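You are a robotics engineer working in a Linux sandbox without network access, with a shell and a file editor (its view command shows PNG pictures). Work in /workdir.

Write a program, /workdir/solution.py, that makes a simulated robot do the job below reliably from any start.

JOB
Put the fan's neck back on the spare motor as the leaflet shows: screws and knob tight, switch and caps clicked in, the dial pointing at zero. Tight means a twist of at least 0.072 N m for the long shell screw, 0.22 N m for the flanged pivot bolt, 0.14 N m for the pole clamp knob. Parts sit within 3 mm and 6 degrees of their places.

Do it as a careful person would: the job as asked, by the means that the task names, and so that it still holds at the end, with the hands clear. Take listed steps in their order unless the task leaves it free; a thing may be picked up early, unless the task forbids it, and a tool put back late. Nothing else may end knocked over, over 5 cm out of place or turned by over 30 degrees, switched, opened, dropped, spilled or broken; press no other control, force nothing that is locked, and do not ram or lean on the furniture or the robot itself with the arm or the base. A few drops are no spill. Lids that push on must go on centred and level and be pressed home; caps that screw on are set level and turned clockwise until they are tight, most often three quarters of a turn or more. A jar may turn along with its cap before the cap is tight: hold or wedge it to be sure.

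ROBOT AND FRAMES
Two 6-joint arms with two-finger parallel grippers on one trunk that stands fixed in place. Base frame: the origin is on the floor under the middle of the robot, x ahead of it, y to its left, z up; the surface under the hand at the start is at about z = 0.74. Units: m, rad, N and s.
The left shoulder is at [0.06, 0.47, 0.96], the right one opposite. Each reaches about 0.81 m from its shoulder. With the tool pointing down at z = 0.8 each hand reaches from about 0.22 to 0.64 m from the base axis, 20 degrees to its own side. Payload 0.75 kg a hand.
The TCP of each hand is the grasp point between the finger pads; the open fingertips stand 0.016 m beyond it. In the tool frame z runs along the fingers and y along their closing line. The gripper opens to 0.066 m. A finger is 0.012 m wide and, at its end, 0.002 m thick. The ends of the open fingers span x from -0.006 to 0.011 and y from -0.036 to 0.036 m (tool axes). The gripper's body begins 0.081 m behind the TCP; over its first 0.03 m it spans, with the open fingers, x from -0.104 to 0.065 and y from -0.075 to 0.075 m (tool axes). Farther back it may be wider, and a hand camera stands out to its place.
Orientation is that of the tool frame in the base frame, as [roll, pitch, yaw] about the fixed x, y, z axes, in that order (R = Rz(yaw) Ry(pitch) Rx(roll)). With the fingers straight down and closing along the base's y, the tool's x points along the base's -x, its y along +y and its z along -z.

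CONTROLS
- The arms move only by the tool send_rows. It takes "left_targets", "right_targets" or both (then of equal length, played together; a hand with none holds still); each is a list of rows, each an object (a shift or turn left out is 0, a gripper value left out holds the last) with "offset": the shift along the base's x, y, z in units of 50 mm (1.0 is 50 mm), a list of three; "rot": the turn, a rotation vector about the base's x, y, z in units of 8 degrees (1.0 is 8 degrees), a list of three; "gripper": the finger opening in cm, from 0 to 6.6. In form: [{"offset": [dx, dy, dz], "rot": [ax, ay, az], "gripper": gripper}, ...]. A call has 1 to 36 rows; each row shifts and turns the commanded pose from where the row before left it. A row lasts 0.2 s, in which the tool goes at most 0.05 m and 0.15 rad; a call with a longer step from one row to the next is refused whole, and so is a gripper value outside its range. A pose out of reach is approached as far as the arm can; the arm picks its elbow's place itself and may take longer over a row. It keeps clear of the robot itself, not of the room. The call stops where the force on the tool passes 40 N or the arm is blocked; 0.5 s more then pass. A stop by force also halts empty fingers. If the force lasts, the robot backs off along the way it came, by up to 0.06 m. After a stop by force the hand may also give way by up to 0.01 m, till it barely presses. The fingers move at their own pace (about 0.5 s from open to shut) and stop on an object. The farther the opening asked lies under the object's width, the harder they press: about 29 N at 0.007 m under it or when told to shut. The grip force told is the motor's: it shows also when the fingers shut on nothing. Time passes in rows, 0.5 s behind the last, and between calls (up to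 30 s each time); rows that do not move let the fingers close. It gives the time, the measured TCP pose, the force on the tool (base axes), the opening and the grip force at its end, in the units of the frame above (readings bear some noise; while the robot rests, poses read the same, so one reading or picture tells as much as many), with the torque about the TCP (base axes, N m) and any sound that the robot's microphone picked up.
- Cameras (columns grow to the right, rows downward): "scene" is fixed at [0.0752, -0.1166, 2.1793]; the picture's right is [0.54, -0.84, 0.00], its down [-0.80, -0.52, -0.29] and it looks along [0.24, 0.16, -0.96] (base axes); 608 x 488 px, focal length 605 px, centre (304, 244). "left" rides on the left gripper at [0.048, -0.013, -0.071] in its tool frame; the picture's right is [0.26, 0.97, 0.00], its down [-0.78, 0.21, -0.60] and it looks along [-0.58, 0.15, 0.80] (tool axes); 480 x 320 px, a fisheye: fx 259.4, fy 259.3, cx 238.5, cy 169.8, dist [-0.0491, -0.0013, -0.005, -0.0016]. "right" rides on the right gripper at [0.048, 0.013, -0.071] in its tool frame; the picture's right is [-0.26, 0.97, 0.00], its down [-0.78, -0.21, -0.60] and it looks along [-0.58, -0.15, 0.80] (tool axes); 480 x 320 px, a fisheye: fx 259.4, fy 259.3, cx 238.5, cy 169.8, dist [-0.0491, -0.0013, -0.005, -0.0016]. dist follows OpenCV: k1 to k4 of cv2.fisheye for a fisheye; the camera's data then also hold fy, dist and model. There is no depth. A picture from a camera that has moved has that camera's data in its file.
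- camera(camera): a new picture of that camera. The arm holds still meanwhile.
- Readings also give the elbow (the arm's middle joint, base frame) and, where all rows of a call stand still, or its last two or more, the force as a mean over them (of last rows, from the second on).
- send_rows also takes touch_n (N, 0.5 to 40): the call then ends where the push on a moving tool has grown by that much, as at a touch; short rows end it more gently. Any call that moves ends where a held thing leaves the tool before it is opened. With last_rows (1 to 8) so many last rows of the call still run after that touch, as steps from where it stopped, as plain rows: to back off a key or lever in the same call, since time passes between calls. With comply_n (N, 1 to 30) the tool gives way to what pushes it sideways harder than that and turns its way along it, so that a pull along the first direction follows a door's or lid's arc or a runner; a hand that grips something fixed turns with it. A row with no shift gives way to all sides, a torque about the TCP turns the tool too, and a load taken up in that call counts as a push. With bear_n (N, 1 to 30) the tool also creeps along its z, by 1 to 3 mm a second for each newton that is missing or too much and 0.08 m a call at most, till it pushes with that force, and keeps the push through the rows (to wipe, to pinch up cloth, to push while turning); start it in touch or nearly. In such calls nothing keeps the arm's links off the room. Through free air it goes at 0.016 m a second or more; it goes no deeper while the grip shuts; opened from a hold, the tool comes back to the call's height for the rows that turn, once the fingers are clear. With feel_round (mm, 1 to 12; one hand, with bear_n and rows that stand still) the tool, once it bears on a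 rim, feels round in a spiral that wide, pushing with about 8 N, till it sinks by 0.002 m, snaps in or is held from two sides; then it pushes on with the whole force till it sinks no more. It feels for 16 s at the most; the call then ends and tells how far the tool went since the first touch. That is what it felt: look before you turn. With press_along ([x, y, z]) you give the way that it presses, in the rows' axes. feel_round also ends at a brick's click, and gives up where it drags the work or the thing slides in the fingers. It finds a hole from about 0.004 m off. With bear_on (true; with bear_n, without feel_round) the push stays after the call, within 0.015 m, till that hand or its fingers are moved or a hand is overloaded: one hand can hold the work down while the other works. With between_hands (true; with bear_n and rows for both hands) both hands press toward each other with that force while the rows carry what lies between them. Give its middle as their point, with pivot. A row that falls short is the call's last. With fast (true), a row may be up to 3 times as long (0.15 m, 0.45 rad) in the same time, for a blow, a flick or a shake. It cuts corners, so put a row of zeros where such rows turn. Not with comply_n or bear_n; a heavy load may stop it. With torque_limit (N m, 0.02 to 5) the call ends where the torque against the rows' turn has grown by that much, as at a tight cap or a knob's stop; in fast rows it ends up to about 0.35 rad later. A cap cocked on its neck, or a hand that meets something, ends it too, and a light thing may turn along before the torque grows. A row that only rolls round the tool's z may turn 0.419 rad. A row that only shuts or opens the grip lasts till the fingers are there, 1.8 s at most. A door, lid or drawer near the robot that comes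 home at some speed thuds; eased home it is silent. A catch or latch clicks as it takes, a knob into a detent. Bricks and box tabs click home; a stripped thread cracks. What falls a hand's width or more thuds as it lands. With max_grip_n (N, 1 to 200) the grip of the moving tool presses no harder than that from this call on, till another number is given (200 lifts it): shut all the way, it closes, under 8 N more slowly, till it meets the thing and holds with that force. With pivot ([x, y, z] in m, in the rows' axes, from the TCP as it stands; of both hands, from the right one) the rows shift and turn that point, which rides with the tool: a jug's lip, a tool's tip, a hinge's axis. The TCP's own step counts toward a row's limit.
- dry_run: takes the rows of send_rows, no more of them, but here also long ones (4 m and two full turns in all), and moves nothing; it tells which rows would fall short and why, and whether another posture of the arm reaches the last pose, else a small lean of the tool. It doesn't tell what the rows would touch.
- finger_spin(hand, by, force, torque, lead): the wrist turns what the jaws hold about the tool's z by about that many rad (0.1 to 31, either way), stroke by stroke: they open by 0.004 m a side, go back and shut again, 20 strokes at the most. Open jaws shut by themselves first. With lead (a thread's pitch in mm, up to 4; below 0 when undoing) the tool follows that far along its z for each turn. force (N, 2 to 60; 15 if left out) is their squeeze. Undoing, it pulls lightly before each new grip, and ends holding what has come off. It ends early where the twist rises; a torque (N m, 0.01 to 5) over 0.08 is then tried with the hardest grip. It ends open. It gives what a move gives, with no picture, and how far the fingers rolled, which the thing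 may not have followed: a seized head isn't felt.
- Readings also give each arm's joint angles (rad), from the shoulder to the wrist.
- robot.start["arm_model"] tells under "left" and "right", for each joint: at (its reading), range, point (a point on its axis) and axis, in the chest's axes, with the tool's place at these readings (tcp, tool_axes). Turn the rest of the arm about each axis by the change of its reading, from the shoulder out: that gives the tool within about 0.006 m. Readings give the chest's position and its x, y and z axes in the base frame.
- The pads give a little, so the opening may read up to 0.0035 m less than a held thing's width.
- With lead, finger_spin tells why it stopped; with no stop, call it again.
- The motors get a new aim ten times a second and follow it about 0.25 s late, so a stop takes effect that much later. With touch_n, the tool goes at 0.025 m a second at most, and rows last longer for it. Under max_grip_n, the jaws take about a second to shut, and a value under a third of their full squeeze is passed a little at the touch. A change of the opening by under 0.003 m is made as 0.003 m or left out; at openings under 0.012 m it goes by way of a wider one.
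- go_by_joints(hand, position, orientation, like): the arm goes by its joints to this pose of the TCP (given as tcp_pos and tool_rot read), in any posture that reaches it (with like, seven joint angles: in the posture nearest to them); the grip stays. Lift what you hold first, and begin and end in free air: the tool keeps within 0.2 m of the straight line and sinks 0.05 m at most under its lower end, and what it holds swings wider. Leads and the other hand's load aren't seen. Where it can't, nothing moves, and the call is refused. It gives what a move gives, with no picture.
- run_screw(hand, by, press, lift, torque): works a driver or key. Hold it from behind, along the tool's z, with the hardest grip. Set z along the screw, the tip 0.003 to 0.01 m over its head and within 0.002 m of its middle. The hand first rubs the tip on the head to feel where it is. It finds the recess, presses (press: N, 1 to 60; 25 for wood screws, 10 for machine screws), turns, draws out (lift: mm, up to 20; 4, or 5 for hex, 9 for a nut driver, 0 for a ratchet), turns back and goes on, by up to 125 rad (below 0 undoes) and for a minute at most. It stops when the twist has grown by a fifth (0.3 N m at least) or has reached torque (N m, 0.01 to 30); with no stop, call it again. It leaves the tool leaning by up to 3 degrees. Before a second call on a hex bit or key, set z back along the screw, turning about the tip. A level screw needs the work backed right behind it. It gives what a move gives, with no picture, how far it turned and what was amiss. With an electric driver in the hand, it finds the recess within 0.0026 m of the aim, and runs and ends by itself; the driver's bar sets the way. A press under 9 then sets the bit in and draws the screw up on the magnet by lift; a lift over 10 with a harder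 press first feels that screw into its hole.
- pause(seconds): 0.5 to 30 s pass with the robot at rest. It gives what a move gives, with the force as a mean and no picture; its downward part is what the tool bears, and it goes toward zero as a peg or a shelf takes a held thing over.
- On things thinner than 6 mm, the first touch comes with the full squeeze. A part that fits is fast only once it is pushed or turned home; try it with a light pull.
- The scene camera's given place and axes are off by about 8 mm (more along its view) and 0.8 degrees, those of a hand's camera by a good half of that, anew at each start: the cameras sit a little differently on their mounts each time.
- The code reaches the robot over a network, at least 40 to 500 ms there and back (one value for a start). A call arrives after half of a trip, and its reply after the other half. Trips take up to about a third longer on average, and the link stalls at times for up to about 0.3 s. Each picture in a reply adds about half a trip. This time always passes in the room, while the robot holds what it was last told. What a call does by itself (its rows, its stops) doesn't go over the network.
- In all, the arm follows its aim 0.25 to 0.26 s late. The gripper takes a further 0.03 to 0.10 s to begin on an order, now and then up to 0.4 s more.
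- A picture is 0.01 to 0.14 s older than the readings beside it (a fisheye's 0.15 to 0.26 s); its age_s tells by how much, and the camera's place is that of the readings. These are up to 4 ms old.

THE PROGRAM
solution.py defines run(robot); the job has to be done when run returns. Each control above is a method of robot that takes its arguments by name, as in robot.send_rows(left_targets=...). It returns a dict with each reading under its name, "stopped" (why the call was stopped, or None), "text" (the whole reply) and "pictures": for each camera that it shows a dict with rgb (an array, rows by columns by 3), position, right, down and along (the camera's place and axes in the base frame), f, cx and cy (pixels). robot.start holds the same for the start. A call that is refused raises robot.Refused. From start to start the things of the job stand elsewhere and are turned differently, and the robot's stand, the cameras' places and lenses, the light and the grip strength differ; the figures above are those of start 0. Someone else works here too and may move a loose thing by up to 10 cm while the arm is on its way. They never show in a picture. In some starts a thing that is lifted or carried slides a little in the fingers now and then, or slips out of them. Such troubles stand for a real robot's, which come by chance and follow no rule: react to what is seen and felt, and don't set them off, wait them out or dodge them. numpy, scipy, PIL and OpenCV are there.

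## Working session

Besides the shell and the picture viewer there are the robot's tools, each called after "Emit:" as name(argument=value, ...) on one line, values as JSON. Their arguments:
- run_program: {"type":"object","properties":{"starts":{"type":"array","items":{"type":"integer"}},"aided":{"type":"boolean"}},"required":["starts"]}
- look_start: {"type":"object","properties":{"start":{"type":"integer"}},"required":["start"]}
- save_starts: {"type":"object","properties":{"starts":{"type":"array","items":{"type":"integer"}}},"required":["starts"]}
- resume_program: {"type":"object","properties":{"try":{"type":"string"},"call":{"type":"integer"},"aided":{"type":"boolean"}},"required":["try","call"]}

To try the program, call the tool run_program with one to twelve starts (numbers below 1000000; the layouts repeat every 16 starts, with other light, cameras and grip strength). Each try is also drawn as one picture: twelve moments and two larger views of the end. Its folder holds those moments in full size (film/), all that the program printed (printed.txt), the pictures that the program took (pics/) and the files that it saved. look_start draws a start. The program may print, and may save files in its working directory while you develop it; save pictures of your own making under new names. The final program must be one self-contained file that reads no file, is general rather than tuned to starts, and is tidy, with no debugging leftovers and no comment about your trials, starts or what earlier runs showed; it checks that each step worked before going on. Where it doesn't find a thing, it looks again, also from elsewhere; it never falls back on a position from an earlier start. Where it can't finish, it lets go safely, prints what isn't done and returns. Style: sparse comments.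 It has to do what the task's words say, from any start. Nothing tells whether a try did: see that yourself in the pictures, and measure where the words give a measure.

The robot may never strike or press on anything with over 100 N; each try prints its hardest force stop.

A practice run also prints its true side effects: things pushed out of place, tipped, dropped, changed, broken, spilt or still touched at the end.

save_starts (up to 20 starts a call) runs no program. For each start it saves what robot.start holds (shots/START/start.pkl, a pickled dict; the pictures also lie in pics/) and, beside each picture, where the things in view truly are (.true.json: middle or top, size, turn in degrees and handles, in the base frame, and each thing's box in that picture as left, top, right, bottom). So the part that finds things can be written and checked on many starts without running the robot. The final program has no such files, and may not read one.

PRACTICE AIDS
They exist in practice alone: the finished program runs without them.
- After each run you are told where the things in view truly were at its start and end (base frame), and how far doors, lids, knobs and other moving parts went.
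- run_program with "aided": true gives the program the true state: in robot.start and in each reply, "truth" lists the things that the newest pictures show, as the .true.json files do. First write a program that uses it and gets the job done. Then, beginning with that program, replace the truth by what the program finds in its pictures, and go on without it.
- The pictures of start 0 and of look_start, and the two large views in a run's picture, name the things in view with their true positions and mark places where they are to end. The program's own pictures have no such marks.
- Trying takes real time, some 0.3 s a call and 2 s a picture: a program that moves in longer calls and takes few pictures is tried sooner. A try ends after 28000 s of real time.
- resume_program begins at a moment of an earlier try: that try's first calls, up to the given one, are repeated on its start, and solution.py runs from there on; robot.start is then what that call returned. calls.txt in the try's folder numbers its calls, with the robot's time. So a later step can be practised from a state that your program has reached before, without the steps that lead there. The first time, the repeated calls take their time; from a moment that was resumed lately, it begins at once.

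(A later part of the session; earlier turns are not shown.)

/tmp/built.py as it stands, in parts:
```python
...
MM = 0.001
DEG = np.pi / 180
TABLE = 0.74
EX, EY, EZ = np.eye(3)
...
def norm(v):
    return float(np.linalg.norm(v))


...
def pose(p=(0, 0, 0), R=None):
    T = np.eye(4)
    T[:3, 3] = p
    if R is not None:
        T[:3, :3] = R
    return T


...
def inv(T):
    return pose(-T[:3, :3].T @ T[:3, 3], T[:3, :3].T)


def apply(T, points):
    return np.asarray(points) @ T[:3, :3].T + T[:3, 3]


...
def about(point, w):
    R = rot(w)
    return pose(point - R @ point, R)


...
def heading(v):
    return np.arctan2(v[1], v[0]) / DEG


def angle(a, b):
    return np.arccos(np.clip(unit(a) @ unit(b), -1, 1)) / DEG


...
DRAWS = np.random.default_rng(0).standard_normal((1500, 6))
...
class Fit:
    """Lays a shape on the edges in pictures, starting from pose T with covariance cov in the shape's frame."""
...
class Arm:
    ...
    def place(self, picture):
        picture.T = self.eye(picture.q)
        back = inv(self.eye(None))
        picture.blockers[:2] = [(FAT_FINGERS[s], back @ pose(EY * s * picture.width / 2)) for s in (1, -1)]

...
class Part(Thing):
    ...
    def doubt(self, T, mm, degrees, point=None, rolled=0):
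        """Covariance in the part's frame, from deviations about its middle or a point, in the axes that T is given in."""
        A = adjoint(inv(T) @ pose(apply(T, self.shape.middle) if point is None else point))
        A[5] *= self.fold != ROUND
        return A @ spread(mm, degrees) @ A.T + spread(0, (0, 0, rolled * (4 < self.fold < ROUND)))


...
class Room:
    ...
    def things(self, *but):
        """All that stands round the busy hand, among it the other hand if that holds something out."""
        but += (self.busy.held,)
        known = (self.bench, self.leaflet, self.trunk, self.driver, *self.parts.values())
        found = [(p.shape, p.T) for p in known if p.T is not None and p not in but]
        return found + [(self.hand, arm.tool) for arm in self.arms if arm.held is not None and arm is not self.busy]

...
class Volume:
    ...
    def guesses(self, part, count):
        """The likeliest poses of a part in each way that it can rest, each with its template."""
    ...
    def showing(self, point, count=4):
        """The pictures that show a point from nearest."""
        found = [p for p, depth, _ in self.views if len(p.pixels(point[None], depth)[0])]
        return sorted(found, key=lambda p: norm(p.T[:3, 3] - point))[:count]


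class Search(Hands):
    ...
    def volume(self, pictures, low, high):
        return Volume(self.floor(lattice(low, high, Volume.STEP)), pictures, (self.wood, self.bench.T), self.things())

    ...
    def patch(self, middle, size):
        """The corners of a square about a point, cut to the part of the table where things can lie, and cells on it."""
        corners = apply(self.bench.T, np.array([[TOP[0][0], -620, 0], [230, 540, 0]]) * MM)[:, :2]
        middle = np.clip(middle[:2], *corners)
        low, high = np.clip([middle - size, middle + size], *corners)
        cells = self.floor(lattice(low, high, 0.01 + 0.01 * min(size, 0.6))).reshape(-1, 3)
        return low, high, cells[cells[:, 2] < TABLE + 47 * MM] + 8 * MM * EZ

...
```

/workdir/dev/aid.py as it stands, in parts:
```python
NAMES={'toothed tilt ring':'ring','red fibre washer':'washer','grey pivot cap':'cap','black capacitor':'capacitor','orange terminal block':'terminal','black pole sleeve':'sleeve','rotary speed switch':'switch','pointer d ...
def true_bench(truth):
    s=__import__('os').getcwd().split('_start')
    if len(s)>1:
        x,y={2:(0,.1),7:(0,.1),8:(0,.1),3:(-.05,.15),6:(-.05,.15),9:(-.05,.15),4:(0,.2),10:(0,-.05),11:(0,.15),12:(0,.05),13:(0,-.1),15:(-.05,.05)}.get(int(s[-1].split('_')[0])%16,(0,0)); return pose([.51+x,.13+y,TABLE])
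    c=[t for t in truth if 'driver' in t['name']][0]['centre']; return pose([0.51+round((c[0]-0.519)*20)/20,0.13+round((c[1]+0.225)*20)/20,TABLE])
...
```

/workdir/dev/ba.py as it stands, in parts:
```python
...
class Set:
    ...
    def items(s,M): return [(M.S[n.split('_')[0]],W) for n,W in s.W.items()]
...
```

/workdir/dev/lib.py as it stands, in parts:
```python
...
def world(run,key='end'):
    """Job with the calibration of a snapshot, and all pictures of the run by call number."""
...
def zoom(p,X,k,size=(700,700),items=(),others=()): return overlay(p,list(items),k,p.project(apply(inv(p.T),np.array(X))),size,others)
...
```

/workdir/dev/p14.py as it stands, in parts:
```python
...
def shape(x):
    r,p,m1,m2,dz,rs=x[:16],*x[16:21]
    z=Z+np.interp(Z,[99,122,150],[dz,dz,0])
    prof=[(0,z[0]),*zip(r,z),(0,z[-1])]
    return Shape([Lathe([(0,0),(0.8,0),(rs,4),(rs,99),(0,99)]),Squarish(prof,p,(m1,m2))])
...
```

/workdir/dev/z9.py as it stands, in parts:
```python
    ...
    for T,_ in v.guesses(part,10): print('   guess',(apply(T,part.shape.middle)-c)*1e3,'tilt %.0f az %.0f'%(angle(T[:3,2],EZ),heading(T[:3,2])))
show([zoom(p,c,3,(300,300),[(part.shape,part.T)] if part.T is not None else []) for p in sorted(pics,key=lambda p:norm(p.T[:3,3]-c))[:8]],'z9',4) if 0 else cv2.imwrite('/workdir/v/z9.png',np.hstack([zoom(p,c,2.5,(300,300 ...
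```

```bash
cd /workdir; cat src/c_vision.py; cat dev/m_job.py; cat dev/hooks.py
```

```text
# ---------------------------------------------------------------- pictures

GAMMA = 2.2
BINS = 8
DRAWS = np.random.default_rng(0).standard_normal((1500, 6))
DRAWS[0] = 0
WIDE_SEARCH = dict(blurs=(8, 4, 2, 1), reaches=(5, 3, 2, 1.5))


def frame_of(data):
    U, _, V = np.linalg.svd(np.array([data["right"], data["down"], data["along"]]).T)
    return pose(data["position"], U @ V)


class Picture:
    """A fisheye picture. T is the camera's pose; blockers are shapes that ride with it."""

    def __init__(self, data):
        self.rgb = np.ascontiguousarray(data["rgb"])
        self.f, self.c, self.k = np.array([data["f"], data["fy"]]), np.array([data["cx"], data["cy"]]), data["dist"]
        self.T = frame_of(data)
        self.light = cv2.GaussianBlur(cv2.LUT(self.rgb, (np.arange(256, dtype="f4") / 255) ** GAMMA), (0, 0), 0.6)
        self.size = np.array(self.rgb.shape[1::-1])
        self.blockers, self.maps = [], {}

    def stretch(self, theta):
        u, k = np.minimum(theta, 1.35) ** 2, self.k
        return 1 + u * (k[0] + u * (k[1] + u * (k[2] + u * k[3])))

    def project(self, X):
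        r = np.hypot(X[..., 0], X[..., 1]) + 1e-12
        theta = np.arctan2(r, X[..., 2])
        return X[..., :2] * (theta * self.stretch(theta) / r)[..., None] * self.f + self.c

    def rays(self, uv):
        m = (np.asarray(uv, float) - self.c) / self.f
        theta = r = np.linalg.norm(m, axis=-1, keepdims=True) + 1e-12
        for _ in range(10):
            theta = r / self.stretch(theta)
        return np.concatenate([m / r * np.sin(theta), np.cos(theta)], -1)

    def inside(self, uv, margin=3):
        return ((uv > margin) & (uv < self.size - 1 - margin)).all(-1) & (((uv - self.c) ** 2).sum(-1) < self.f[0] ** 2)

    def flow(self, X):
        """How the pixels of points move with a twist given in the camera's frame."""
        G = np.stack([self.project(X + e * 1e-6) - self.project(X - e * 1e-6) for e in np.eye(3)], -1) / 2e-6
        return np.concatenate([G, np.cross(X[:, None], G)], -1)

    def edge_map(self, blur):
        """Edge strength, 0 to 255, for each direction of the gradient."""
        if 0 not in self.maps:
            image = cv2.GaussianBlur(self.rgb.astype("f4"), (0, 0), 0.7)
            gx, gy = cv2.Scharr(image, -1, 1, 0, scale=1 / 32), cv2.Scharr(image, -1, 0, 1, scale=1 / 32)
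            ones = np.ones((1, 3), "f4")
            power, phase = cv2.cartToPolar(cv2.transform(gx * gx - gy * gy, ones), cv2.transform(2 * gx * gy, ones))
            strength = power / (power + 20 + 0.7 * cv2.blur(power, (7, 7)))
            turns = np.arange(BINS, dtype="f4") * np.float32(2 * np.pi / BINS)
            self.maps[0] = np.array([(255 * strength * np.maximum(0, np.cos(phase - a)) ** 2).astype("u1") for a in turns])
        if blur not in self.maps:
            disc = cv2.getStructuringElement(cv2.MORPH_ELLIPSE, (2 * blur + 1,) * 2)
            self.maps[blur] = np.array([cv2.GaussianBlur(cv2.dilate(m, disc), (0, 0), 0.8 * blur) for m in self.maps[0]])
        return self.maps[blur]

    def support(self, uv, normals, blur):
        """Edge strength under pixels (..., n, 2) whose edges have the given normals (n, 2)."""
        bins = np.round(np.arctan2(normals[..., 1], normals[..., 0]) * BINS / np.pi).astype(np.int32) % BINS
        u, v = (np.clip(uv[..., i] + 0.5, 0, self.size[i] - 1).astype(np.int32) for i in (0, 1))
        return self.edge_map(blur).take((bins * self.size[1] + v) * self.size[0] + u)

    def match(self, uv, normals, reach):
        """The offset of the likeliest edge along each normal, and how clear it is."""
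        offsets = np.arange(-reach - 1, reach + 1.01, 0.5)
        along = normals[:, None, ::-1] * [1, -1]
        line_ = uv[:, None] + offsets[:, None] * normals[:, None]
        a, b, c = (cv2.remap(self.light, (line_ + s * along).astype("f4"), None, cv2.INTER_CUBIC, borderMode=cv2.BORDER_REPLICATE)
                   for s in (-1, 0, 1))
        mean = (a + b + c) / 3
        change = mean[:, 2:] - mean[:, :-2]
        across, aside = np.linalg.norm(change, axis=-1), np.linalg.norm(c - a, axis=-1)[:, 2:-2] / 2
        shown = np.linalg.norm(change * (np.maximum(mean[:, 1:-1], 0) + 0.003) ** (1 / GAMMA - 1), axis=-1)[:, 1:-1] * 255 / GAMMA
        before, here, after = across[:, :-2], across[:, 1:-1], across[:, 2:]
        merit = ((here > before) & (here >= after) & (here > 2 * aside) & (shown > 3)) * np.sqrt(shown)
        best = np.arange(len(uv)), (merit * np.exp(-0.85 * (offsets[2:-2] / reach) ** 2)).argmax(1)
        bend = np.minimum(before[best] - 2 * here[best] + after[best], -1e-7)
        clear = (merit[best] > 0) * shown[best] / (shown[best] + 10)
        return np.where(clear > 0, offsets[2:-2][best[1]] + 0.25 * (before[best] - after[best]) / bend, 0), clear

    def hidden(self, X, others):
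        """Which points (camera frame) lie behind one of the others, given as (shape, pose in the room)."""
        depth, rays, out = np.linalg.norm(X, axis=1), unit(X), np.zeros(len(X), bool)
        for shape, C in self.blockers + [(s, inv(self.T) @ T) for s, T in others]:
            middle = apply(C, shape.middle)
            nearest = np.clip(rays @ middle, 0, depth)[:, None] * rays
            ids = np.flatnonzero(~out & (((nearest - middle) ** 2).sum(1) < shape.radius ** 2))
            if len(ids):
                out[ids] = shape.hit(inv(C)[:3, 3], rays[ids] @ C[:3, :3]) < depth[ids] - 0.5 * MM
        return out

    def depth_map(self, backdrop, others):
        """How far each pixel sees, or zero where it doesn't end on the backdrop."""
        u, v = np.meshgrid(*(np.arange(1.5, n, 4) for n in self.size))
        rays = self.rays(np.stack([u.ravel(), v.ravel()], 1))
        seen = [(s, inv(self.T) @ T) for s, T in [backdrop, *others]] + self.blockers
        depths = np.array([shape.hit(inv(C)[:3, 3], rays @ C[:3, :3]) for shape, C in seen], "f4")
        depth = np.where(depths[0] < depths.min(0) + 2 * MM, depths[0], 0).reshape(u.shape)
        depth = cv2.erode(depth, cv2.getStructuringElement(cv2.MORPH_CROSS, (3, 3)))
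        return cv2.resize(depth, tuple(self.size.tolist()), interpolation=cv2.INTER_NEAREST)

    def pixels(self, points, depth):
        """Which points of the room show, their pixels as indices, and how far off they are."""
        X = apply(inv(self.T).astype("f4"), points.astype("f4"))
        far = np.sqrt((X * X).sum(1))
        ids = np.flatnonzero((far < 0.5) & (X[:, 2] > 0.5 * far))
        uv = self.project(X[ids])
        u, v = np.clip(uv + 0.5, 0, self.size - 1).astype(int).T
        shown = self.inside(uv) & (depth[v, u] > far[ids] - 6 * MM)
        return ids[shown], (v[shown], u[shown]), far[ids[shown]]

    def tints(self, bare):
        """For each pixel how unlike wood it is, how red and how bright, given pixels that mostly show the bare table."""
        r, g, b = cv2.split(cv2.GaussianBlur(GAMMA * np.log(self.rgb.astype("f4") + 4), (0, 0), 0.7))
        warm, blue, bright = (v - np.median(v[bare]) for v in (r - g, b - g, g))
        grey, red = blue - 0.6 * warm, warm + 0.6 * blue
        return np.dstack([np.clip(np.maximum((grey - 0.08) / 0.4, (red - 0.07) / 0.2), 0, 1), red, bright])

    def visible(self, shape, T, others, apart=2.0):
        """Edge samples of a shape at pose T that this picture can show, some pixels apart."""
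        C = inv(self.T) @ T
        eye = inv(C)[:3, 3]
        edges = shape.edges(eye)
        X = apply(C, edges[:, :3])
        uv = self.project(X)
        length = np.linalg.norm(self.project(X + edges[:, 3:] @ C[:3, :3].T * MM) - uv, axis=1)
        ids = np.flatnonzero((np.diff(np.floor(np.cumsum(np.r_[0, np.minimum(length / apart, 1)]))) > 0) & self.inside(uv))
        ids = ids[~self.hidden(X[ids], others)]
        if len(ids):
            ids = ids[shape.hit(eye, unit(edges[ids, :3] - eye)) > np.linalg.norm(X[ids], axis=1) - 0.1 * MM]
        return edges[ids]

    def trace(self, edges, T):
        """Pixels and normals of edge samples, and the pixels' flow with a twist in the shape's own frame."""
        C = inv(self.T) @ T
        X = apply(C, edges[:, :3])
        uv = self.project(X)
        tangents = unit(self.project(X + edges[:, 3:] @ C[:3, :3].T * 1e-5) - uv)
        return uv, tangents[:, ::-1] * [1, -1], self.flow(X) @ adjoint(C)


class Fit:
    """Lays a shape on the edges in pictures, starting from pose T with covariance cov in the shape's frame."""

    def __init__(self, shape, T, cov, pictures, others, blurs=(1,), reaches=(3, 2, 1.5)):
        self.T, self.information, self.score, self.count = T, np.zeros((6, 6)), 0.0, 0
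        values, vectors = np.linalg.eigh(cov)
        root = vectors * np.sqrt(np.maximum(values, 0))
        views = self.views(shape, pictures, others)
        for stage, blur in enumerate(blurs if views else ()):
            self.search(views, root * 0.45 ** stage, blur, 0.004 * (stage == 0))
        if views and max(np.abs(p.trace(e[:1], T)[0] - p.trace(e[:1], self.T)[0]).max() for p, e in views) > 3:
            views = self.views(shape, pictures, others)
        for reach in reaches if views else ():
            self.descend(views, reach, T, cov)

    def views(self, shape, pictures, others):
        found = [(p, p.visible(shape, self.T, others)) for p in pictures]
        return [(p, edges) for p, edges in found if len(edges) > 5]

    def search(self, views, root, blur, penalty):
        twists = (DRAWS @ root.T).astype("f4")
        every = 1 + sum(len(edges) for _, edges in views) // 300
        total, count = 0, 0
        for picture, edges in views:
            uv, normals, flow = picture.trace(edges[::every], self.T)
            tried = (twists @ flow.reshape(-1, 6).T.astype("f4")).reshape(len(twists), -1, 2) + uv.astype("f4")
            total, count = total + picture.support(tried, normals, blur).sum(1), count + len(uv)
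        self.T = self.T @ exp(twists[np.argmax(total / (255 * count) - penalty * (DRAWS ** 2).sum(1))].astype(float))

    def descend(self, views, reach, start, cov):
        rows = []
        for picture, edges in views:
            uv, normals, flow = picture.trace(edges, self.T)
            rows.append(np.c_[np.einsum("ni,nij->nj", normals, flow), np.stack(picture.match(uv, normals, reach), 1)])
        rows = np.vstack(rows)
        J, offset, clear = rows[:, :6], rows[:, 6], rows[:, 7]
        back, step = log(inv(self.T) @ start), np.zeros(6)
        for _ in range(4):
            weight = clear / (1 + ((offset - J @ step) / (0.3 * reach)) ** 2)
            self.information = J.T @ (J * weight[:, None])
            step = back + np.linalg.solve(np.eye(6) + cov @ self.information, cov @ J.T @ (weight * (offset - J @ back)))
        self.T, self.count = self.T @ exp(step), len(rows)
        self.score = float(np.mean(clear * (np.abs(offset - J @ step) < 0.8)))
def main(job):
    if not CFG.get('state'):
        job.survey()
        for k,p in job.parts.items(): say('seen',k,p.sure,'MISSING' if p.T is None else off_truth(p,p.T))
    if CFG.get('first'): exec(CFG['first'],globals(),dict(job=job))
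    for key in CFG.get('steps',list(SEATS)):
        snapshot(key)
        try:
            if key in CFG.get('exp',()):
                if not job.parts[key].fitted: job.persist(key,job.advance)
                snapshot('turn_'+key); globals()['exp_'+key](job)
            else: job.fit_part(key)
        except Exception as e:
            say('FAILED',key,e if isinstance(e,Trouble) else traceback.format_exc()); print('FAILED',key,str(e)[:80])
            if any(a.held is job.driver for a in job.arms): break
            try: job.withdraw(job.busy)
            except Exception as e: say('no withdraw',e)
            if key in('lower','upper'): break
        if SPY.truth: say('RESULT',key,off_truth(job.parts[key],job.seat_of(key)))
    job.clear_hands()
def exp_screw2(job):
    if job.arms[0].held is None:
        for k in('screw1','screw2'): job.persist(k,job.twirl); snapshot('twirled')
        job.wield_driver(); snapshot('wield')
    for k in('screw1','screw2'): job.persist(k,job.drive)
    snapshot('stow'); job.stow_driver()
def exp_drop(job,where):
    state=dict(first=True)
    def step(key):
        if state.pop('first',None):
            job.draw_driver(); arm=job.arms[1]
            if where=='carry': job.go(arm,pose(job.bench.T[:3,3]*[0,1,0]+[0.36,-0.2,TABLE+0.09]-(arm.tool@arm.grasp)[:3,3])@arm.tool)
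            if where in('meet','cradle'): job.pass_left(); arm=job.arms[0]
            if where=='cradle': job.go(arm,job.stance(apply(job.bench.T,[-0.08,-0.07,0.13]),arm.grasp[:3,3],0.014,[arm])[1])
            snapshot('drop'); arm.grip(0.06); arm.play([arm.aim]*5); arm.grip(0); job.busy=arm
            raise Trouble('dropped on purpose')
        say('RETRIEVED'); job.wield_driver(); return job.stow_driver()
    try: job.persist('bolt',step)
    except Trouble as e: say('FAILED',e)


import pickle,time,os,traceback,re
np.set_printoptions(linewidth=220,suppress=True,precision=1)
cv2.setNumThreads(1)
class Spy:
    def __init__(s,r,n=0): s.r=r; s.start=r.start; s.Refused=r.Refused; s.n=n; s.last=r.start; s.truth=r.start.get('truth'); s.f=open('calls.pkl','wb'); pickle.dump((n,'start',{},r.start),s.f)
    def merge(s,new):
        if new: s.truth=[t for t in s.truth or [] if t['name'] not in [u['name'] for u in new]]+list(new)
    def __getattr__(s,name):
        if name.startswith('__'): raise AttributeError(name)
        def call(**k):
            if time.time()-T0>CFG.get('limit',2400) or s.n-CFG.get('mark',s.n)>CFG.get('calls',260): raise SystemExit('limit')
            r=getattr(s.r,name)(**k); s.n+=1; s.merge(r.get('truth'))
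            pickle.dump((s.n,name,k,{a:b for a,b in r.items() if a!='truth' or name=='camera'}),s.f)
            if 'clock' in r:
                s.last=r; t=[l for l in r['text'].split('\n') if l and not re.match(r'(head pan|left_|right_|chest|clock|truth|stops so|left joints allow|right joints allow)',l)]
                if t: say('TEXT',*t)
            return r
        return call
LOGF=None; SPY=None; JOB=None; T0=time.time()
def fmt(v): return ','.join('%.1f'%x for x in np.ravel(v))
def say(*w):
    print(SPY.n,'%.0fs'%SPY.last['clock'],*[fmt(x) if isinstance(x,np.ndarray) else '%.2f'%x if isinstance(x,float) else x for x in w],file=LOGF,flush=True)
def crop(p,part,T,name,others=()):
    X=apply(inv(p.T)@T,part.shape.middle[None]); k=min(6,150/(max(part.shape.radius*1.1,0.03)/norm(X)*260)); c=p.project(X)[0]
    M=np.array([[-k,0,150+k*c[0]],[0,-k,150+k*c[1]]]); im=cv2.warpAffine(p.rgb[:,:,::-1].copy(),M,(300,300),flags=cv2.INTER_CUBIC); E=p.visible(part.shape,T,list(others),3)
    for q in (p.trace(E,T)[0]@M[:,:2].T+M[:,2] if len(E) else ()): cv2.circle(im,tuple(np.round(q*8).astype(int)),5,(255,255,0),-1,cv2.LINE_AA,3)
    cv2.putText(im,'%d %s'%(SPY.n,name),(3,14),0,0.5,(0,255,0),1); cv2.imwrite('ov/%04d_%s.jpg'%(SPY.n,name.replace(' ','_')),im)
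def true_of(part):
    if not SPY.truth: return None
    if part is JOB.driver: return [t for t in SPY.truth if 'driver' in t['name']]
    key=[k for k,p in JOB.parts.items() if p is part][0]; c=[t for t in SPY.truth if NAMES.get(t['name'],'screw' if 'shell screw' in t['name'] else '')==key.rstrip('12')]
    return c
def off_truth(part,T):
    c=true_of(part)
    if not c: return ''
    m=apply(true_bench(SPY.truth)@inv(JOB.bench.T)@T,part.shape.middle); t=min(c,key=lambda t:norm(m-t['centre']))
    return 'est-true %s tilt %.0f/%s yaw %.0f/%s'%(fmt((m-t['centre'])*1000),angle(T[:3,2],EZ),t['tilt'],heading(T[:3,0]),t['yaw'])
def note(what,*a):
    if what in('refine','grasp'):
        part,pics,fit=a[:3]; T=a[3] if len(a)>3 else part.T; m=part.shape.middle
        say(what,part.name,'n',fit.count,'score',fit.score,'moved',(apply(fit.T,m)-apply(T,m))*1000,rotvec(fit.T[:3,:3]@T[:3,:3].T)/DEG,off_truth(part,fit.T),*a[4:])
        crop(pics[-1],part,fit.T,what+' '+part.name,JOB.things(part))
    elif what in('settled','gripped','sink','press','inserted'):
        arm,T,pt=a; d=apply(arm.tool,pt)-apply(T,pt); j=arm.jacobian(arm.q,pt)[:3,1]
        if what=='settled': d[:2]-=j[:2]/j[2]*d[2]
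        if what in('sink','press'): return print('   %s %s Fz%.0f;'%(what[0],fmt(d*1000) if what=='sink' else '%.1f'%((arm.tool[2,3]-TABLE)*1000),arm.force[2]),end='',file=LOGF)
        say(what,d*1000,'rot',rotvec(arm.tool[:3,:3]@T[:3,:3].T)/DEG,'F',arm.force,'w %.1f z %.1f'%(arm.width*1000,(arm.tool[2,3]-TABLE)*1000))
    elif what=='shot': CFG.get('extra') and crop(a[0].picture(),a[1],a[1].T,'shot '+a[1].name,JOB.things(a[1]))
    elif what in('found','fingers','screw'): pass
    elif what=='route':
        part,take,stops=a; say(what,part.name,float(take.cost),*([take.arm.side,'via' if stops else 'direct','tilt %.0f slope %.0f w %.0f open %.0f'%(angle(take.tool[:3,2],-EZ),take.tool[2,1]/DEG,part.widths[take.grip]*1e3,take.opening*1e3)] if take.arm else []))
    elif what=='key': CFG['key']=a[0]
    elif what=='snapshot': snapshot(a[0])
    elif what=='stroke':
        arm,pt=a[:2]; a=(0,*a); key=CFG['key']; part=JOB.parts[key]; c=true_of(part); t=min(c,key=lambda t:norm((true_bench(SPY.truth)@inv(JOB.bench.T)@part.T)[:3,3]-t['centre'])) if c else {}
        say(what,'q5 %.2f w %.1f Fz %.0f'%(arm.q[5],arm.width*1000,arm.force[2]),(apply(arm.tool,pt)-apply(JOB.seat_of(key),EZ*SEATS[key].thread.head))*1000,'tw %.2f'%arm.twist(),t.get('centre'),t.get('yaw'),*[' '.join('%d'%round(x) for x in v) for v in a[3:]])
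    elif what=='picture':
        arm=a[0]
        if CFG.get('extra') and arm.held is not None:
            p=arm.picture(); crop(p,arm.held,arm.tool@arm.grasp,'at '+arm.held.name,JOB.things()); say('held',off_truth(arm.held,arm.tool@arm.grasp))
    else: say(what,*a)
ARMKEYS=('errors','doubt','sightings','aim','way','lag','grasp','span')
def snapshot(key):
    J=JOB; pickle.dump(dict(n=SPY.n,start=SPY.start,truth=SPY.truth,bench=J.bench.T,driver=J.driver.T,memo=(J.meeting,J.collar_grip,{k:p.wound for k,p in J.parts.items()}),leaflet=J.leaflet.T,busy=J.arms.index(J.busy or J.arms[0]),parts={k:(p.T,p.sure,p.fitted) for k,p in J.parts.items()},arms=[{k:getattr(a,k) for k in ARMKEYS} for a in J.arms],held=[[k for k,p in dict(J.parts,driver=J.driver).items() if p is a.held] for a in J.arms]),open('state_%s.pkl'%key,'wb'))
    CFG['mark']=SPY.n; say('STEP',key,'real %.0f cpu %.0f'%(time.time()-T0,time.process_time()))
def _locked(old):
    import fcntl,ctypes
    def new(self,pictures,*a):
        with open('/tmp/locate%d.lock'%(os.getpid()%2),'w') as f:
            fcntl.flock(f,fcntl.LOCK_EX); r=old(self,pictures,*a)
            for p in (pictures if isinstance(pictures,list) else a[0]): p.maps={}
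            ctypes.CDLL(None).malloc_trim(0); return r
    return new
for _n in('locate','register'): setattr(Search,_n,_locked(getattr(Search,_n)))
def begin(robot):
    global LOGF,SPY,JOB
    CFG.update(CFG.get('by',{}).get(int(os.getcwd().split('start')[-1].split('_')[0]),{}))
    os.makedirs('ov',exist_ok=True); LOGF=open('log.txt','w'); SPY=Spy(robot)
    if CFG.get('state'):
        S=pickle.load(open('/workdir/runs/%s/state_%s.pkl'%CFG['state'],'rb')); SPY.start=S['start']; SPY.n=S['n']; SPY.truth=S.get('truth'); SPY.merge(robot.start.get('truth'))
    JOB=Job(SPY)
    if CFG.get('state'):
        JOB.bench.T=S['bench']; JOB.driver.T=S.get('driver',JOB.bench.T@DRIVER_HOLE)
        JOB.leaflet.T,JOB.leaflet.sure,JOB.busy=S['leaflet'],True,JOB.arms[S['busy']]
        for k,v in S['parts'].items(): JOB.parts[k].T,JOB.parts[k].sure,JOB.parts[k].fitted=v
        for a,d in zip(JOB.arms,S['arms']): a.__dict__.update(d); a.read(robot.start)
        for a,h in zip(JOB.arms,S['held']): a.held=dict(JOB.parts,driver=JOB.driver)[h[0]] if h else None
        if len(S.get('memo') or ())==3:
            JOB.meeting,JOB.collar_grip,w=S['memo']
            for k in w: JOB.parts[k].wound=w[k]
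    return JOB
def run(robot):
    job=begin(robot)
    try: main(job)
    except (Exception,SystemExit): say(traceback.format_exc()); print(traceback.format_exc()[-200:])
    snapshot('end'); SPY.f.close()
```

```bash
cd /workdir/dev; export OMP_NUM_THREADS=1 OPENBLAS_NUM_THREADS=1; cat lib.py | head -90; python z9.py 043_start206 terminal switch 238 275
```

```text
import glob,re,sys,time,pickle,json,os
sys.path.insert(0,'/workdir/dev')
def source(): return re.sub(r'~(?=-?\d)','',''.join(open(f).read() for f in sorted(glob.glob('/workdir/src/[a-y]_*.py'))))
open('/tmp/built.py','w').write(source()); exec(compile(source(),'/tmp/built.py','exec'))
def note(*a): pass
from tl import ld,tagged,grid,lab,show
np.set_printoptions(linewidth=220,suppress=True,precision=2)
class Stub:
    class Refused(Exception): pass
    def __init__(s,start): s.start=start; s.next=None
    def camera(s,camera): return {'pictures':{camera:s.next}}
def replay(arm,d):
    arm.robot.next=d; arm.width=d['read'][arm.side+'_width']; return arm.picture()
def overlay(p,items,k=2,crop=None,size=None,others=()):
    uv=[p.trace(p.visible(sh,T,[it for j,it in enumerate(items) if j!=i]+list(others),1.5 if k>4 else 3),T)[0] for i,(sh,T) in enumerate(items)]
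    uv=np.vstack(uv) if uv else np.zeros((0,2))
    H,W=p.rgb.shape[:2]; c=np.array([(W-1)/2,(H-1)/2]) if crop is None else np.array(crop); size=size or (int(W*k),int(H*k))
    M=np.array([[-k,0,size[0]/2+k*c[0]],[0,-k,size[1]/2+k*c[1]]],float)
    im=cv2.warpAffine(p.rgb[:,:,::-1].copy(),M,size,flags=cv2.INTER_CUBIC)
    for q in uv@M[:,:2].T+M[:,2]: cv2.circle(im,tuple(np.round(q*8).astype(int)),6,(255,255,0),-1,cv2.LINE_AA,3)
    return im
exec(open('/workdir/dev/aid.py').read())
def shot(s):
    d=pickle.load(open(f'/workdir/shots/{s}/start.pkl','rb')); T={}
    for k in ('scene','left','right'):
        for t in json.load(open(f'/workdir/shots/{s}/pics/000_{k}.true.json'))['things']: T[t['name']]=t
    return d,list(T.values())
def calls(run):
    if not os.path.exists(glob.glob('/workdir/runs/'+run)[0]+'/calls.pkl'): return []
    f=open(glob.glob('/workdir/runs/'+run)[0]+'/calls.pkl','rb'); L=[]
    try:
        while True: L.append(pickle.load(f))
    except (EOFError,pickle.UnpicklingError): return L
def world(run,key='end'):
    """Job with the calibration of a snapshot, and all pictures of the run by call number."""
    d=glob.glob('/workdir/runs/'+run)[0]; S=pickle.load(open(f'{d}/state_{key}.pkl','rb')); job=Job(Stub(S['start'])); job.bench.T=S['bench']
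    for k,v in S['parts'].items(): job.parts[k].T,job.parts[k].sure,job.parts[k].fitted=(*v,False)[:3]
    job.leaflet.T=S.get('leaflet'); job.driver.T=S.get('driver',job.bench.T@DRIVER_HOLE); job.truth=S.get('truth')
    for a,x in zip(job.arms,S['arms']): a.__dict__.update(x)
    P={}
    for n,name,k,r in calls(run):
        if name=='camera' and k['camera']!='scene':
            a=job.arms[k['camera']=='right']; a.read(last); a.robot.next=r['pictures'][a.side]; P[n]=a.picture(); P[n].truth=r.get('truth')
        elif 'clock' in r: last=r
    return job,P
def zoom(p,X,k,size=(700,700),items=(),others=()): return overlay(p,list(items),k,p.project(apply(inv(p.T),np.array(X))),size,others)
def rec(s):
    job,P=world(f'02[12]_start{s}'); job.truth=pickle.load(open(glob.glob(f'/workdir/runs/02[12]_start{s}')[0]+'/state_end.pkl','rb'))['truth']; return job,list(P.values())
def cases(run,what=None):
    """Yields (job in the recorded state, case, latest picture of the arm)."""
    L=calls(run); job=Job(Stub(L[0][3])); pics={}
    for n,name,k,r in L:
        if name=='camera': pics[n]=(k['camera'],r['pictures'][k['camera']],last,r.get('truth'))
        elif 'clock' in r: last=r
    def pic(n):
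        side,d,last,tr=pics[n]; a=job.arms[side=='right']; a.read(last); a.robot.next=d; p=a.picture(); p.truth=tr; p.n=n
        if a.held is not None: p.blockers.append((a.held.shape,inv(a.eye(None))@a.grasp))
        return p
    job.pic,job.pics=pic,pics; job.s=int(run.split('start')[1])
    for c in pickle.load(open(f'/workdir/cases/{run}.pkl','rb')):
        if what and c['what'] not in what: continue
        job.bench.T,job.driver.T,job.leaflet.T=c['bench'],c['driver'],c['leaflet']
        for k,v in c['parts'].items(): job.parts[k].T,job.parts[k].sure,job.parts[k].fitted=v
        for a,x,h in zip(job.arms,c['arms'],c['held']): a.__dict__.update(x); a.held=dict(job.parts,driver=job.driver)[h[0]] if h else None
        if c['side']: job.busy=job.arms[c['side']=='right']
        c['key']=(c['held'][c['side']=='right'] or [None])[0]
        yield job,c
def truth_err(job,c,key,T):
    part=job.parts[key]; x,y={2:(0,.1),7:(0,.1),8:(0,.1),3:(-.05,.15),6:(-.05,.15),9:(-.05,.15),4:(0,.2),10:(0,-.05),11:(0,.15),12:(0,.05),13:(0,-.1),15:(-.05,.05)}.get(job.s%16,(0,0))
    m=apply(pose([.51+x,.13+y,TABLE])@inv(job.bench.T)@T,part.shape.middle); ts=[t for t in c['truth'] if NAMES.get(t['name'],'screw' if 'shell screw' in t['name'] else '')==key.rstrip('12')]
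    t=min(ts,key=lambda t:norm(m-t['centre'])); return (m-t['centre'])*1e3,t
9 pics; truth [0.476, 0.07, 0.756] 116 138.0 in bench [-34. -60.  16.]
-> None 1.0s
   guess [15.    5.   14.75] tilt 0 az 0
   guess [15.    2.5  14.75] tilt 0 az 0
   guess [17.5   5.   14.75] tilt 0 az 0
   guess [17.5   5.   14.75] tilt 0 az 0
   guess [14.98 19.98  7.45] tilt 90 az 90
   guess [ 25.  -10.   -1.8] tilt 90 az -60
   guess [ 2.5  17.48  7.45] tilt 90 az 150
   guess [30.  12.5 -1.8] tilt 90 az 30
   guess [ 25.  -15.   -1.8] tilt 90 az -60
   guess [  5.  -15.   -1.8] tilt 90 az -120
```

```bash
cd /workdir; cat src/f_room.py
```

```text
# ---------------------------------------------------------------- finding a way

FAR = 40 * MM
# The joints' way straight up from a place.
RISE = np.array([0, -1, 0, 0, 1, 0])


def lattice(low, high, step):
    """Points on the table, rows along x and columns along y."""
    x, y = np.meshgrid(np.arange(low[0], high[0], step), np.arange(low[1], high[1], step), indexing="ij")
    return np.stack([x, y, np.full(x.shape, TABLE)], -1)


Take = collections.namedtuple("Take", "cost arm grip tool opening", defaults=[None] * 4)


class Room:
    """What stands where, and which moves keep clear of it."""

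    def __init__(self, robot):
        self.robot = robot
        self.arms = [Arm(robot, "left"), Arm(robot, "right")]
        fixtures = cradle_shape() + stands_shape()
        self.wood = fixtures + Shape([box(*TOP, (-20, 0))])
        self.bench = Thing(fixtures + motor_shape() + surroundings_shape())
        self.leaflet = Thing(leaflet_shape())
        self.trunk = Thing(Shape([box((-150, 182), 1260, (700, 832))]), np.eye(4))
        self.parts = make_parts()
        self.driver = Part("screwdriver", driver_shape(), 4, BLACK, pinch(109, 27), (87,))
        self.hand, self.busy = hand_shape(), self.arms[0]
        self.random = np.random.default_rng(0)

    def things(self, *but):
        """All that stands round the busy hand, among it the other hand if that holds something out."""
        but += (self.busy.held,)
        known = (self.bench, self.leaflet, self.trunk, self.driver, *self.parts.values())
        found = [(p.shape, p.T) for p in known if p.T is not None and p not in but]
        return found + [(self.hand, arm.tool) for arm in self.arms if arm.held is not None and arm is not self.busy]

    def free_arms(self):
        return [arm for arm in self.arms if arm.held is None]

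    def distance(self, points, things, limit=FAR):
        """From points to the nearest of the things, up to a limit."""
        flat = points.reshape(-1, 3)
        out = np.full(len(flat), limit)
        for shape, T in things:
            ids = np.flatnonzero(((flat - apply(T, shape.middle)) ** 2).sum(1) < (shape.radius + limit) ** 2)
            local = apply(inv(T), flat[ids])
            close = (local.max(0, initial=-9) > shape.lows - limit) & (local.min(0, initial=9) < shape.highs + limit)
            for i in np.flatnonzero(close.all(1)):
                near = ((local > shape.lows[i] - limit) & (local < shape.highs[i] + limit)).all(1)
                if near.any():
                    out[ids[near]] = np.minimum(out[ids[near]], shape.solids[i].distance(local[near]))
        return out.reshape(points.shape[:-1])

    def clearance(self, arm, q, opening, things, load=None, enough=10 * MM):
        """The least room to spare around the hand, the forearm and a load, for a stack of joint values."""
        elbow, wrist, tool = (arm.base(arm.errors) @ T for T in arm.chain(q + arm.errors[6:12]))
        local = HAND[:, :3] + HAND[:, 3:4] * EY * (np.zeros(len(q)) + opening)[:, None, None]
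        local[..., 1] *= -np.sign(arm.shoulder[1])
        needs = HAND[:, 4]
        if load is not None:
            local, needs = np.concatenate([local, np.tile(load, (len(q), 1, 1))], 1), np.r_[needs, np.zeros(len(load))]
        points = local @ tool[:, :3, :3].transpose(0, 2, 1) + tool[:, None, :3, 3]
        forearm = wrist[:, None, :3, 3] + np.linspace(0, 0.7, 7)[:, None] * (elbow - wrist)[:, None, :3, 3]
        points, needs = np.concatenate([points, forearm], 1), np.r_[needs, np.linspace(41, 52, 7) * MM]
        spare = np.minimum((points[..., 2] - TABLE - needs + 4 * np.maximum(points[..., 2] - TABLE - needs, 0)).min(1), enough)
        for group in (needs < 11 * MM, needs >= 11 * MM):
            gaps = self.distance(points[:, group], things, needs[group].max() + enough) - needs[group]
            spare = np.minimum(spare, gaps.min(1))
        return spare

    def effort(self, arm, tools, openings, things, sloping=14, least=0.0):
        """A cost for each tool pose; infinite where the hand can't come down to it or its jaws slope too much."""
        cost = np.full(len(tools), np.inf)
        tilt, slope = np.arccos(np.clip(-tools[:, 2, 2], -1, 1)) / DEG, np.abs(tools[:, 2, 1]) / (sloping * DEG)
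        ids = np.flatnonzero((tilt < 63) & (slope < 1))
        q, above = arm.joints(tools[ids]), arm.joints(lifted(tools[ids], 35 * MM))
        stretch = np.maximum(arm.stretch(q), arm.stretch(above))
        cost[ids] = ((tilt[ids] / 32) ** 2 + 5 * slope[ids] ** 2 + 0.03 * q[:, 5] ** 2 + np.exp((0.2 - q[:, 4]) / 0.12)
                     + 2 * np.exp((stretch - REACH) / (8 * MM)))
        ok = arm.allows(q) & arm.allows(above) & (np.abs(q[:, 5]) < 2.9) & (stretch < REACH - 3 * MM)
        for joints, weight in ((q, 0.6), (above, 0.4)):
            if ok.any():
                spare = self.clearance(arm, joints[ok], (np.zeros(len(tools)) + openings)[ids[ok]], things, enough=5 * MM)
                cost[ids[ok]] += weight * (1 - spare / (5 * MM)) ** 2 + np.minimum(spare / MM, 0) ** 2
                ok[ok] = spare >= least
        cost[ids[~ok]] = np.inf
        return cost

    def grip_costs(self, part, poses, things, seated=False):
        """For each arm and each of a part's grips the least cost over equivalent poses, and the tool pose that has it."""
        tools, openings = np.concatenate(poses[:, None] @ part.grips), np.tile(part.widths, len(poses)) + (4 if seated else 9) * MM
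        cost = np.array([self.effort(arm, tools, openings, things) for arm in self.arms]) + part.misgivings(tools)
        if seated and part.slender:
            cost += [arm.unsteadiness(arm.joints(tools)) for arm in self.arms]
        cost = cost.reshape(2, len(poses), -1)
        return cost.min(1) + part.dislikes / 2, tools[cost.argmin(1) * len(part.grips) + range(len(part.grips))]

    def snatch_costs(self, arm, part, pads, grips, changes, things):
        """Costs, tool poses and openings for grips that are skewed, sloped, pitched and shifted by shares of what they bear."""
        skews, slopes, widths = changes[:, 0] * part.askews[grips] * DEG, changes[:, 1] * 30 * DEG, part.widths[grips]
        headings, aslant = np.arctan2(pads[:, 1, 1], pads[:, 0, 1]), np.arccos(np.cos(skews) * np.cos(slopes))
        tools = spun(2, headings + skews) @ spun(1, slopes) @ spun(2, -headings) @ pads @ spun(1, changes[:, 2] * 6 * DEG)
        tools[:, :3, 3] = pads[:, :3, 3] + (tools[:, :3, 0] * changes[:, 3:4] + tools[:, :3, 2] * changes[:, 4:]) * widths[:, None] / 4
        tools, openings = tools @ pose(-PAD), np.minimum((widths + 14 * MM * np.sin(aslant)) / np.cos(aslant) + 7 * MM, WIDEST)
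        cost = self.effort(arm, tools, openings, [*things, (part.shape, part.T)], 32, -15 * MM)
        ok = np.isfinite(cost)
        cost += part.dislikes[grips] + part.misgivings(tools) + (skews / 0.45) ** 2 + 2 * (changes[:, 3:] ** 2).sum(1)
        cost[ok] += (5 * MM / part.bite(tools[ok], widths[ok])) ** 2
        ok = cost < cost.min() + 5
        if ok.any():
            cost[ok] += np.minimum((self.clearance(arm, arm.joints(tools[ok]), widths[ok], things, enough=1 * MM) / MM - 1) ** 2, 5)
        return cost, tools, openings

    def snatch(self, part, things, rounds=9):
        """The cheapest way found to take a part, be it askew or off its middle, which will do for moving it to a better place."""
        pads, best = (part.T @ part.turns)[:, None] @ part.grips @ pose(PAD), Take(25)
        upright = np.argwhere((pads[..., 2, 2] < -0.4) & (np.abs(pads[..., 2, 1]) < 0.14 + np.abs(pads[..., 2, 1]).min(0)))
        for arm in sorted(self.free_arms(), key=lambda arm: norm(arm.shoulder - part.T[:3, 3])) if len(upright) else ():
            picks, changes = upright[:0], np.zeros((0, 5))
            for tries in range(rounds):
                if best.cost < 1.5 + 0.4 * tries:
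                    break
                varied = np.repeat(changes, 20, 0) + self.random.normal(0, 0.12, (20 * len(changes), 5))
                picks = np.vstack([np.repeat(picks, 20, 0), self.random.choice(upright, 1500 if len(picks) or not tries else 20000)])
                changes = np.vstack([np.clip(varied, -1, 1), self.random.uniform(-1, 1, (len(picks) - len(varied), 5)) ** (1 if tries else 3)])
                cost, tools, openings = self.snatch_costs(arm, part, pads[tuple(picks.T)], picks[:, 1], changes, things)
                if cost.min() < best.cost:
                    best = Take(cost.min(), arm, *(values[cost.argmin()] for values in (picks[:, 1], tools, openings)))
                kept = cost.argsort()[:min(np.isfinite(cost).sum(), 25)]
                picks, changes = picks[kept], changes[kept]
        return best if best.arm else Take(np.inf)

    def stops(self, part, seats, things, sides=(0, 0.07, -0.07, 0.22, -0.2)):
        """Ways to set a part down at roomy places: the equivalent poses, their grips' costs, and the cost from there to a seat."""
        front = apply(self.bench.T, EX * TOP[0][0] * MM)[0]
        points = lattice((max(front + 0.05, 0.26), -0.36), (0.48, 0.55), 0.01).reshape(-1, 3)
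        room = self.distance(points + np.array([3, 60])[:, None, None] * MM * EZ, things, part.shape.radius + 32 * MM).min(0)
        stays = [(stay, 5 * abs(stay[2, 2] - part.resting(stay)[2, 2])) for stay in part.stays]
        if not any(part.same_side_up(part.T, stay) for stay in part.stays):
            stays.append((part.resting(part.T), 2))
        stops, dislikes = [], []
        for side in sides:
            spot = points[(5 * room - np.hypot(points[:, 0] - 0.32, points[:, 1] - side)).argmax()]
            room = room - (np.linalg.norm(points - spot, axis=1) < 0.045)
            for stay, dislike in stays:
                for yaw in np.arange(0, 360 / (part.fold if abs(stay[2, 2]) > 0.99 else 1), 45):
                    T = turn(EZ, yaw) @ stay
                    stops.append(pose(spot - apply(T, part.shape.middle) * [1, 1, 0]) @ T @ part.turns)
                    dislikes.append(1 + dislike)
        there = np.array([self.grip_costs(part, poses, things)[0] for poses in stops])
        onward = self.grip_costs(part, seats, self.things(part), seated=True)[0]
        for _ in range(3):
            remaining = (there + onward).min((1, 2)) + dislikes
            onward = np.minimum(onward, (there + remaining[:, None, None]).min(0))
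        return np.array(stops), there, remaining

    def route(self, part, seats):
        """How to take a part on its cheapest way to a seat, and the stops if it has to be set down between."""
        things, stops = self.things(part), None
        first, tools = self.grip_costs(part, part.T @ part.turns, things)
        total = first + self.grip_costs(part, seats, things, seated=True)[0]
        if total.min() > 1.5:
            stops = _, there, remaining = self.stops(part, seats, things)
            via = first + (there + remaining[:, None, None]).min(0)
            moved = remaining[[part.same_side_up(part.T, T) for T in stops[0][:, 0]]].min() + 2
            if moved < min(via.min(), total.min()):
                take = self.snatch(part, things)
                if take.cost + moved < min(via.min(), total.min()):
                    return take, stops
            total, stops = (via, stops) if via.min() < total.min() else (total, None)
        side, grip = np.unravel_index(total.argmin(), total.shape)
        return Take(first[side, grip] if np.isfinite(total.min()) else np.inf, self.arms[side], grip,
                    tools[side, grip], part.widths[grip] + 7 * MM), stops

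    def way(self, arm, goal, width):
        """A path to joint values over and round whatever stands between."""
        load, things = arm.load, self.things()
        ends = self.clearance(arm, np.array([arm.q, goal]), width, things, load, 25 * MM)
        ways = []
        for swing, rise in itertools.product((0, 0.3, -0.3), (0, 0.06, 0.12, 0.2, 0.3, 0.45, 0.6)):
            stops = [arm.q, *(np.clip(q + rise * (RISE + swing * np.eye(6)[0]), *arm.limits) for q in (arm.q, goal) if rise), goal]
            path = sum((arm.paced(a, b) for a, b in zip(stops, stops[1:])), [])
            fine = np.vstack([np.linspace(a, b, 2, endpoint=False) for a, b in zip([arm.q, *path], path)])
            gone = np.r_[0, np.cumsum(np.abs(np.diff(fine, axis=0)) @ [0.5, 0.5, 0.35, 0.2, 0.2, 0.1])]
            wanted = np.minimum(np.minimum(ends[0] + gone / 5, ends[1] + (gone[-1] - gone) / 5), 25 * MM) - 3 * MM
            spare = self.clearance(arm, fine, width, things, load, 25 * MM)
            if spare.min() > min(ends.min(), 0) - 3 * MM:
                if (spare > wanted).all():
                    return path
                ways.append(((spare - wanted / 2).min() + spare.min(), path))
        if not ways:
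            raise Trouble("there is no clear way")
        return max(ways, key=lambda way: way[0])[1]

    def travel(self, arm, goal, opening=None):
        self.busy = arm
        if opening is not None and opening < arm.width - 8 * MM:
            arm.grip(opening)
        arm.follow(self.way(arm, goal, max(arm.width, opening or 0)), opening, free=False)
        arm.nudge(np.zeros(6))
```

```bash
cd /workdir/dev; export OMP_NUM_THREADS=1 OPENBLAS_NUM_THREADS=1; cat > z10.py <<'E'
# leaning search experiment
import lib
from lib import *
run,st,key,a,b=sys.argv[1:6]; job,P=world(run,st); part=job.parts[key]; pics=[p for n,p in P.items() if int(a)<=n<=int(b)]
for p in pics: p.arm.place(p)
for x in job.arms: x.held=None
job.leaflet.sure=True
tr=[t for p in pics for t in p.truth or [] if NAMES.get(t['name'],'screw' if 'shell screw' in t['name'] else '')==key.rstrip('12')][-1]
B=true_bench(job.truth); c=apply(job.bench.T@inv(B),np.array(tr['centre'])); print(len(pics),'pics; truth',tr['centre'],tr['tilt'],tr['yaw'])
part.T=None; low,high,_=job.patch(c,0.14); v=job.volume(pics,low,high)
t0=time.time(); out=[]
G=list(v.guesses(part,10)); print(len(G))
for T,(inner,outer) in G:
    middle=apply(T,part.shape.middle); views=v.showing(middle+8*MM*EZ)
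    S=np.array([pose(d[:3]*[1,1,0]*part.shape.radius/4)@about(middle,d[3:]*22*DEG)@T for d in DRAWS[:600]])
    pts=part.points@S[:,:3,:3].transpose(0,2,1)+S[:,None,:3,3]
    S[:,2,3]+=(v.ground[tuple(np.clip(((pts[...,:2]-low)/v.STEP).round().astype(int),0,np.array(v.ground.shape[:2])-1).transpose(2,0,1))][...,2]-pts[...,2]).max(1)
    def filled(points):
        X=points@S[:,:3,:3].transpose(0,2,1)+S[:,None,:3,3]
        return ndimage.map_coordinates(v.voxels[...,0],((X-[*low,TABLE+v.STEP/2])/v.STEP).transpose(2,0,1),order=0).mean(1)
    m=filled(inner)-filled(outer)
    for i in m.argsort()[-4:]:
        f=Fit(part.shape,S[i],part.doubt(S[i],2.5,7),views,job.things(),(3,2,1)); out.append((f.score,f.count,m[i],f))
print(time.time()-t0)
out.sort(key=lambda o:-o[0])
for s,n,m,f in out[:12]: print('%.2f %d m %.2f tilt %.0f'%(s,n,m,angle(f.T[:3,2],EZ)),(apply(f.T,part.shape.middle)-c)*1e3,heading(f.T[:3,2]))
cv2.imwrite('/workdir/v/z9.png',np.hstack([zoom(p,c,3,(300,300),[(part.shape,out[0][3].T)]) for p in sorted(pics,key=lambda p:norm(p.T[:3,3]-c))[:5]]))
E
python z10.py 043_start206 terminal switch 238 275
```

```text
9 pics; truth [0.476, 0.07, 0.756] 116 138.0
10
2.2139501571655273
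0.45 925 m 0.35 tilt 117 [ 1.25  0.07 -0.63] -150.56996477859414
0.33 756 m 0.36 tilt 124 [24.87 -2.05 -1.71] -42.08562246151032
0.31 851 m 0.39 tilt 63 [27.73 14.55 14.97] 27.905281084652707
0.29 964 m 0.38 tilt 46 [14.11 -4.43 18.98] -91.31580453389888
0.28 852 m 0.35 tilt 124 [24.51 -2.07 -2.41] -43.01218681158516
0.28 931 m 0.37 tilt 45 [14.2  -4.32 18.93] -90.39319754502488
0.28 961 m 0.38 tilt 45 [14.02 -4.37 19.09] -91.62140669858155
0.27 889 m 0.34 tilt 56 [ 3.83 16.8  16.31] 138.30276237868398
0.27 898 m 0.39 tilt 44 [13.85 -4.01 19.3 ] -91.7411074258517
0.22 980 m 0.34 tilt 110 [-0.98 -3.32  4.54] -151.7459057707675
0.21 944 m 0.34 tilt 117 [ 1.97 -1.42  0.37] -151.81224978601722
0.20 882 m 0.38 tilt 26 [11.15 -0.13 21.17] -148.80258481866477
```

```bash
cd /workdir; diff -r src src_043 && echo same; ls dev/z10.py; ls runs | tail -3
```

```text
same
dev/z10.py
043_start236
043_start245
043_start252
```

View /workdir/v/z9.png

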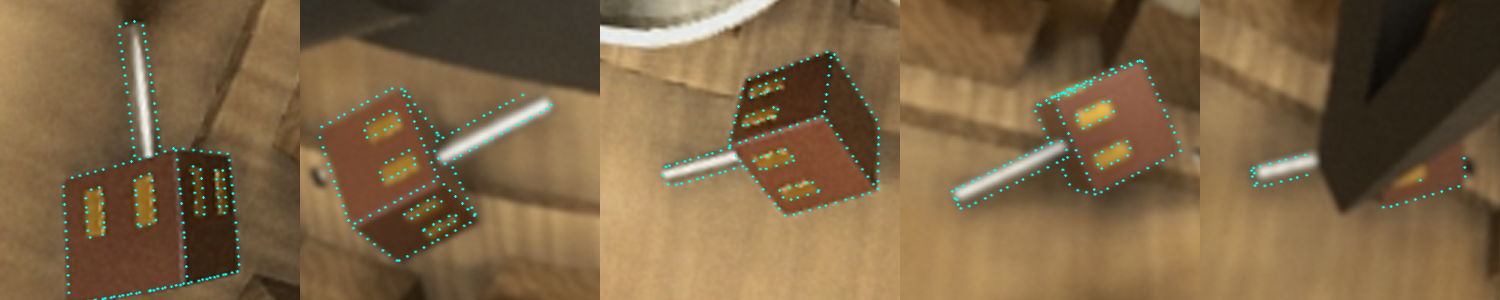

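```bash
cd /workdir/dev; export OMP_NUM_THREADS=1 OPENBLAS_NUM_THREADS=1; cat ed.py; grep -n "^def \|^class " ../src/a_geom.py; sed -n '/^def spun/,/^def [a-r]/p' ../src/a_geom.py; grep -n "locate(" *.py | head
```

```text
import re
def sub(f,a,b,cnt=1):
    f='/workdir/'+(f if '/' in f else __import__('glob').glob('/workdir/src/'+f+'_*')[0][9:]); s=open(f).read(); assert a in s,('missing',a[:60]); open(f,'w').write(s.replace(a,b) if cnt==0 else s.replace(a,b,cnt))
def put(f,name,text):
    """Replaces the def/class of that name (at the indentation of text)."""
    f='/workdir/'+(f if '/' in f else __import__('glob').glob('/workdir/src/'+f+'_*')[0][9:]); s=open(f).read()
    m=re.search(r'^( *)(def|class) %s\b.*\n(?:(?:\1 .*)?\n)*'%name,s,re.M); assert m,name
    old=m.group(0); tail=old[len(old.rstrip('\n')):]
    open(f,'w').write(s[:m.start()]+(text.strip('\n')+tail if text.strip() else '')+s[m.end():])
26:def norm(v):
30:def unit(v):
35:def rot(w):
39:def rotvec(R):
47:def pose(p=(0, 0, 0), R=None):
55:def shift(x=0.0, y=0.0, z=0.0):
60:def turn(axis, degrees):
64:def inv(T):
68:def apply(T, points):
72:def exp(x):
76:def log(T):
80:def about(point, w):
85:def skew(v):
89:def adjoint(T):
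97:def spread(mm, degrees):
102:def heading(v):
106:def angle(a, b):
110:def wrap(degrees):
119:def line(a, b, step=1.0):
127:def outline(corners):
131:def circle(r, z, x=0.0, y=0.0):
138:def moved(T, edges):
142:def span(planes, origin, rays):
150:class Hull:
173:def box(x, y, z, drawn=True):
179:class Lathe:
256:class Squarish(Lathe):
283:def tube(outer, z0, z1, inner=0.0, place=None, drawn=True):
287:class Shape:
p15.py:8:pr=cProfile.Profile(); pr.enable(); job.locate(P,B+(-.29,-.62),B+(.23,.55)); pr.disable(); mem('locate')
p9.py:15:    job.find_screws(P); job.locate(P,B+(-.29,-.62),B+(.23,.55))
x7.py:15:    lib.note=note; t0=time.process_time(); low,high,cells=job.patch(apply(job.bench.T,[-0.08,-0.15,0]),.75); job.locate(P,low,high); job.s=int(run.split('start')[1]); out=[]
z9.py:14:part.T=None; low,high,_=job.patch(c,0.14); t0=time.time(); job.locate(pics,low,high)
```

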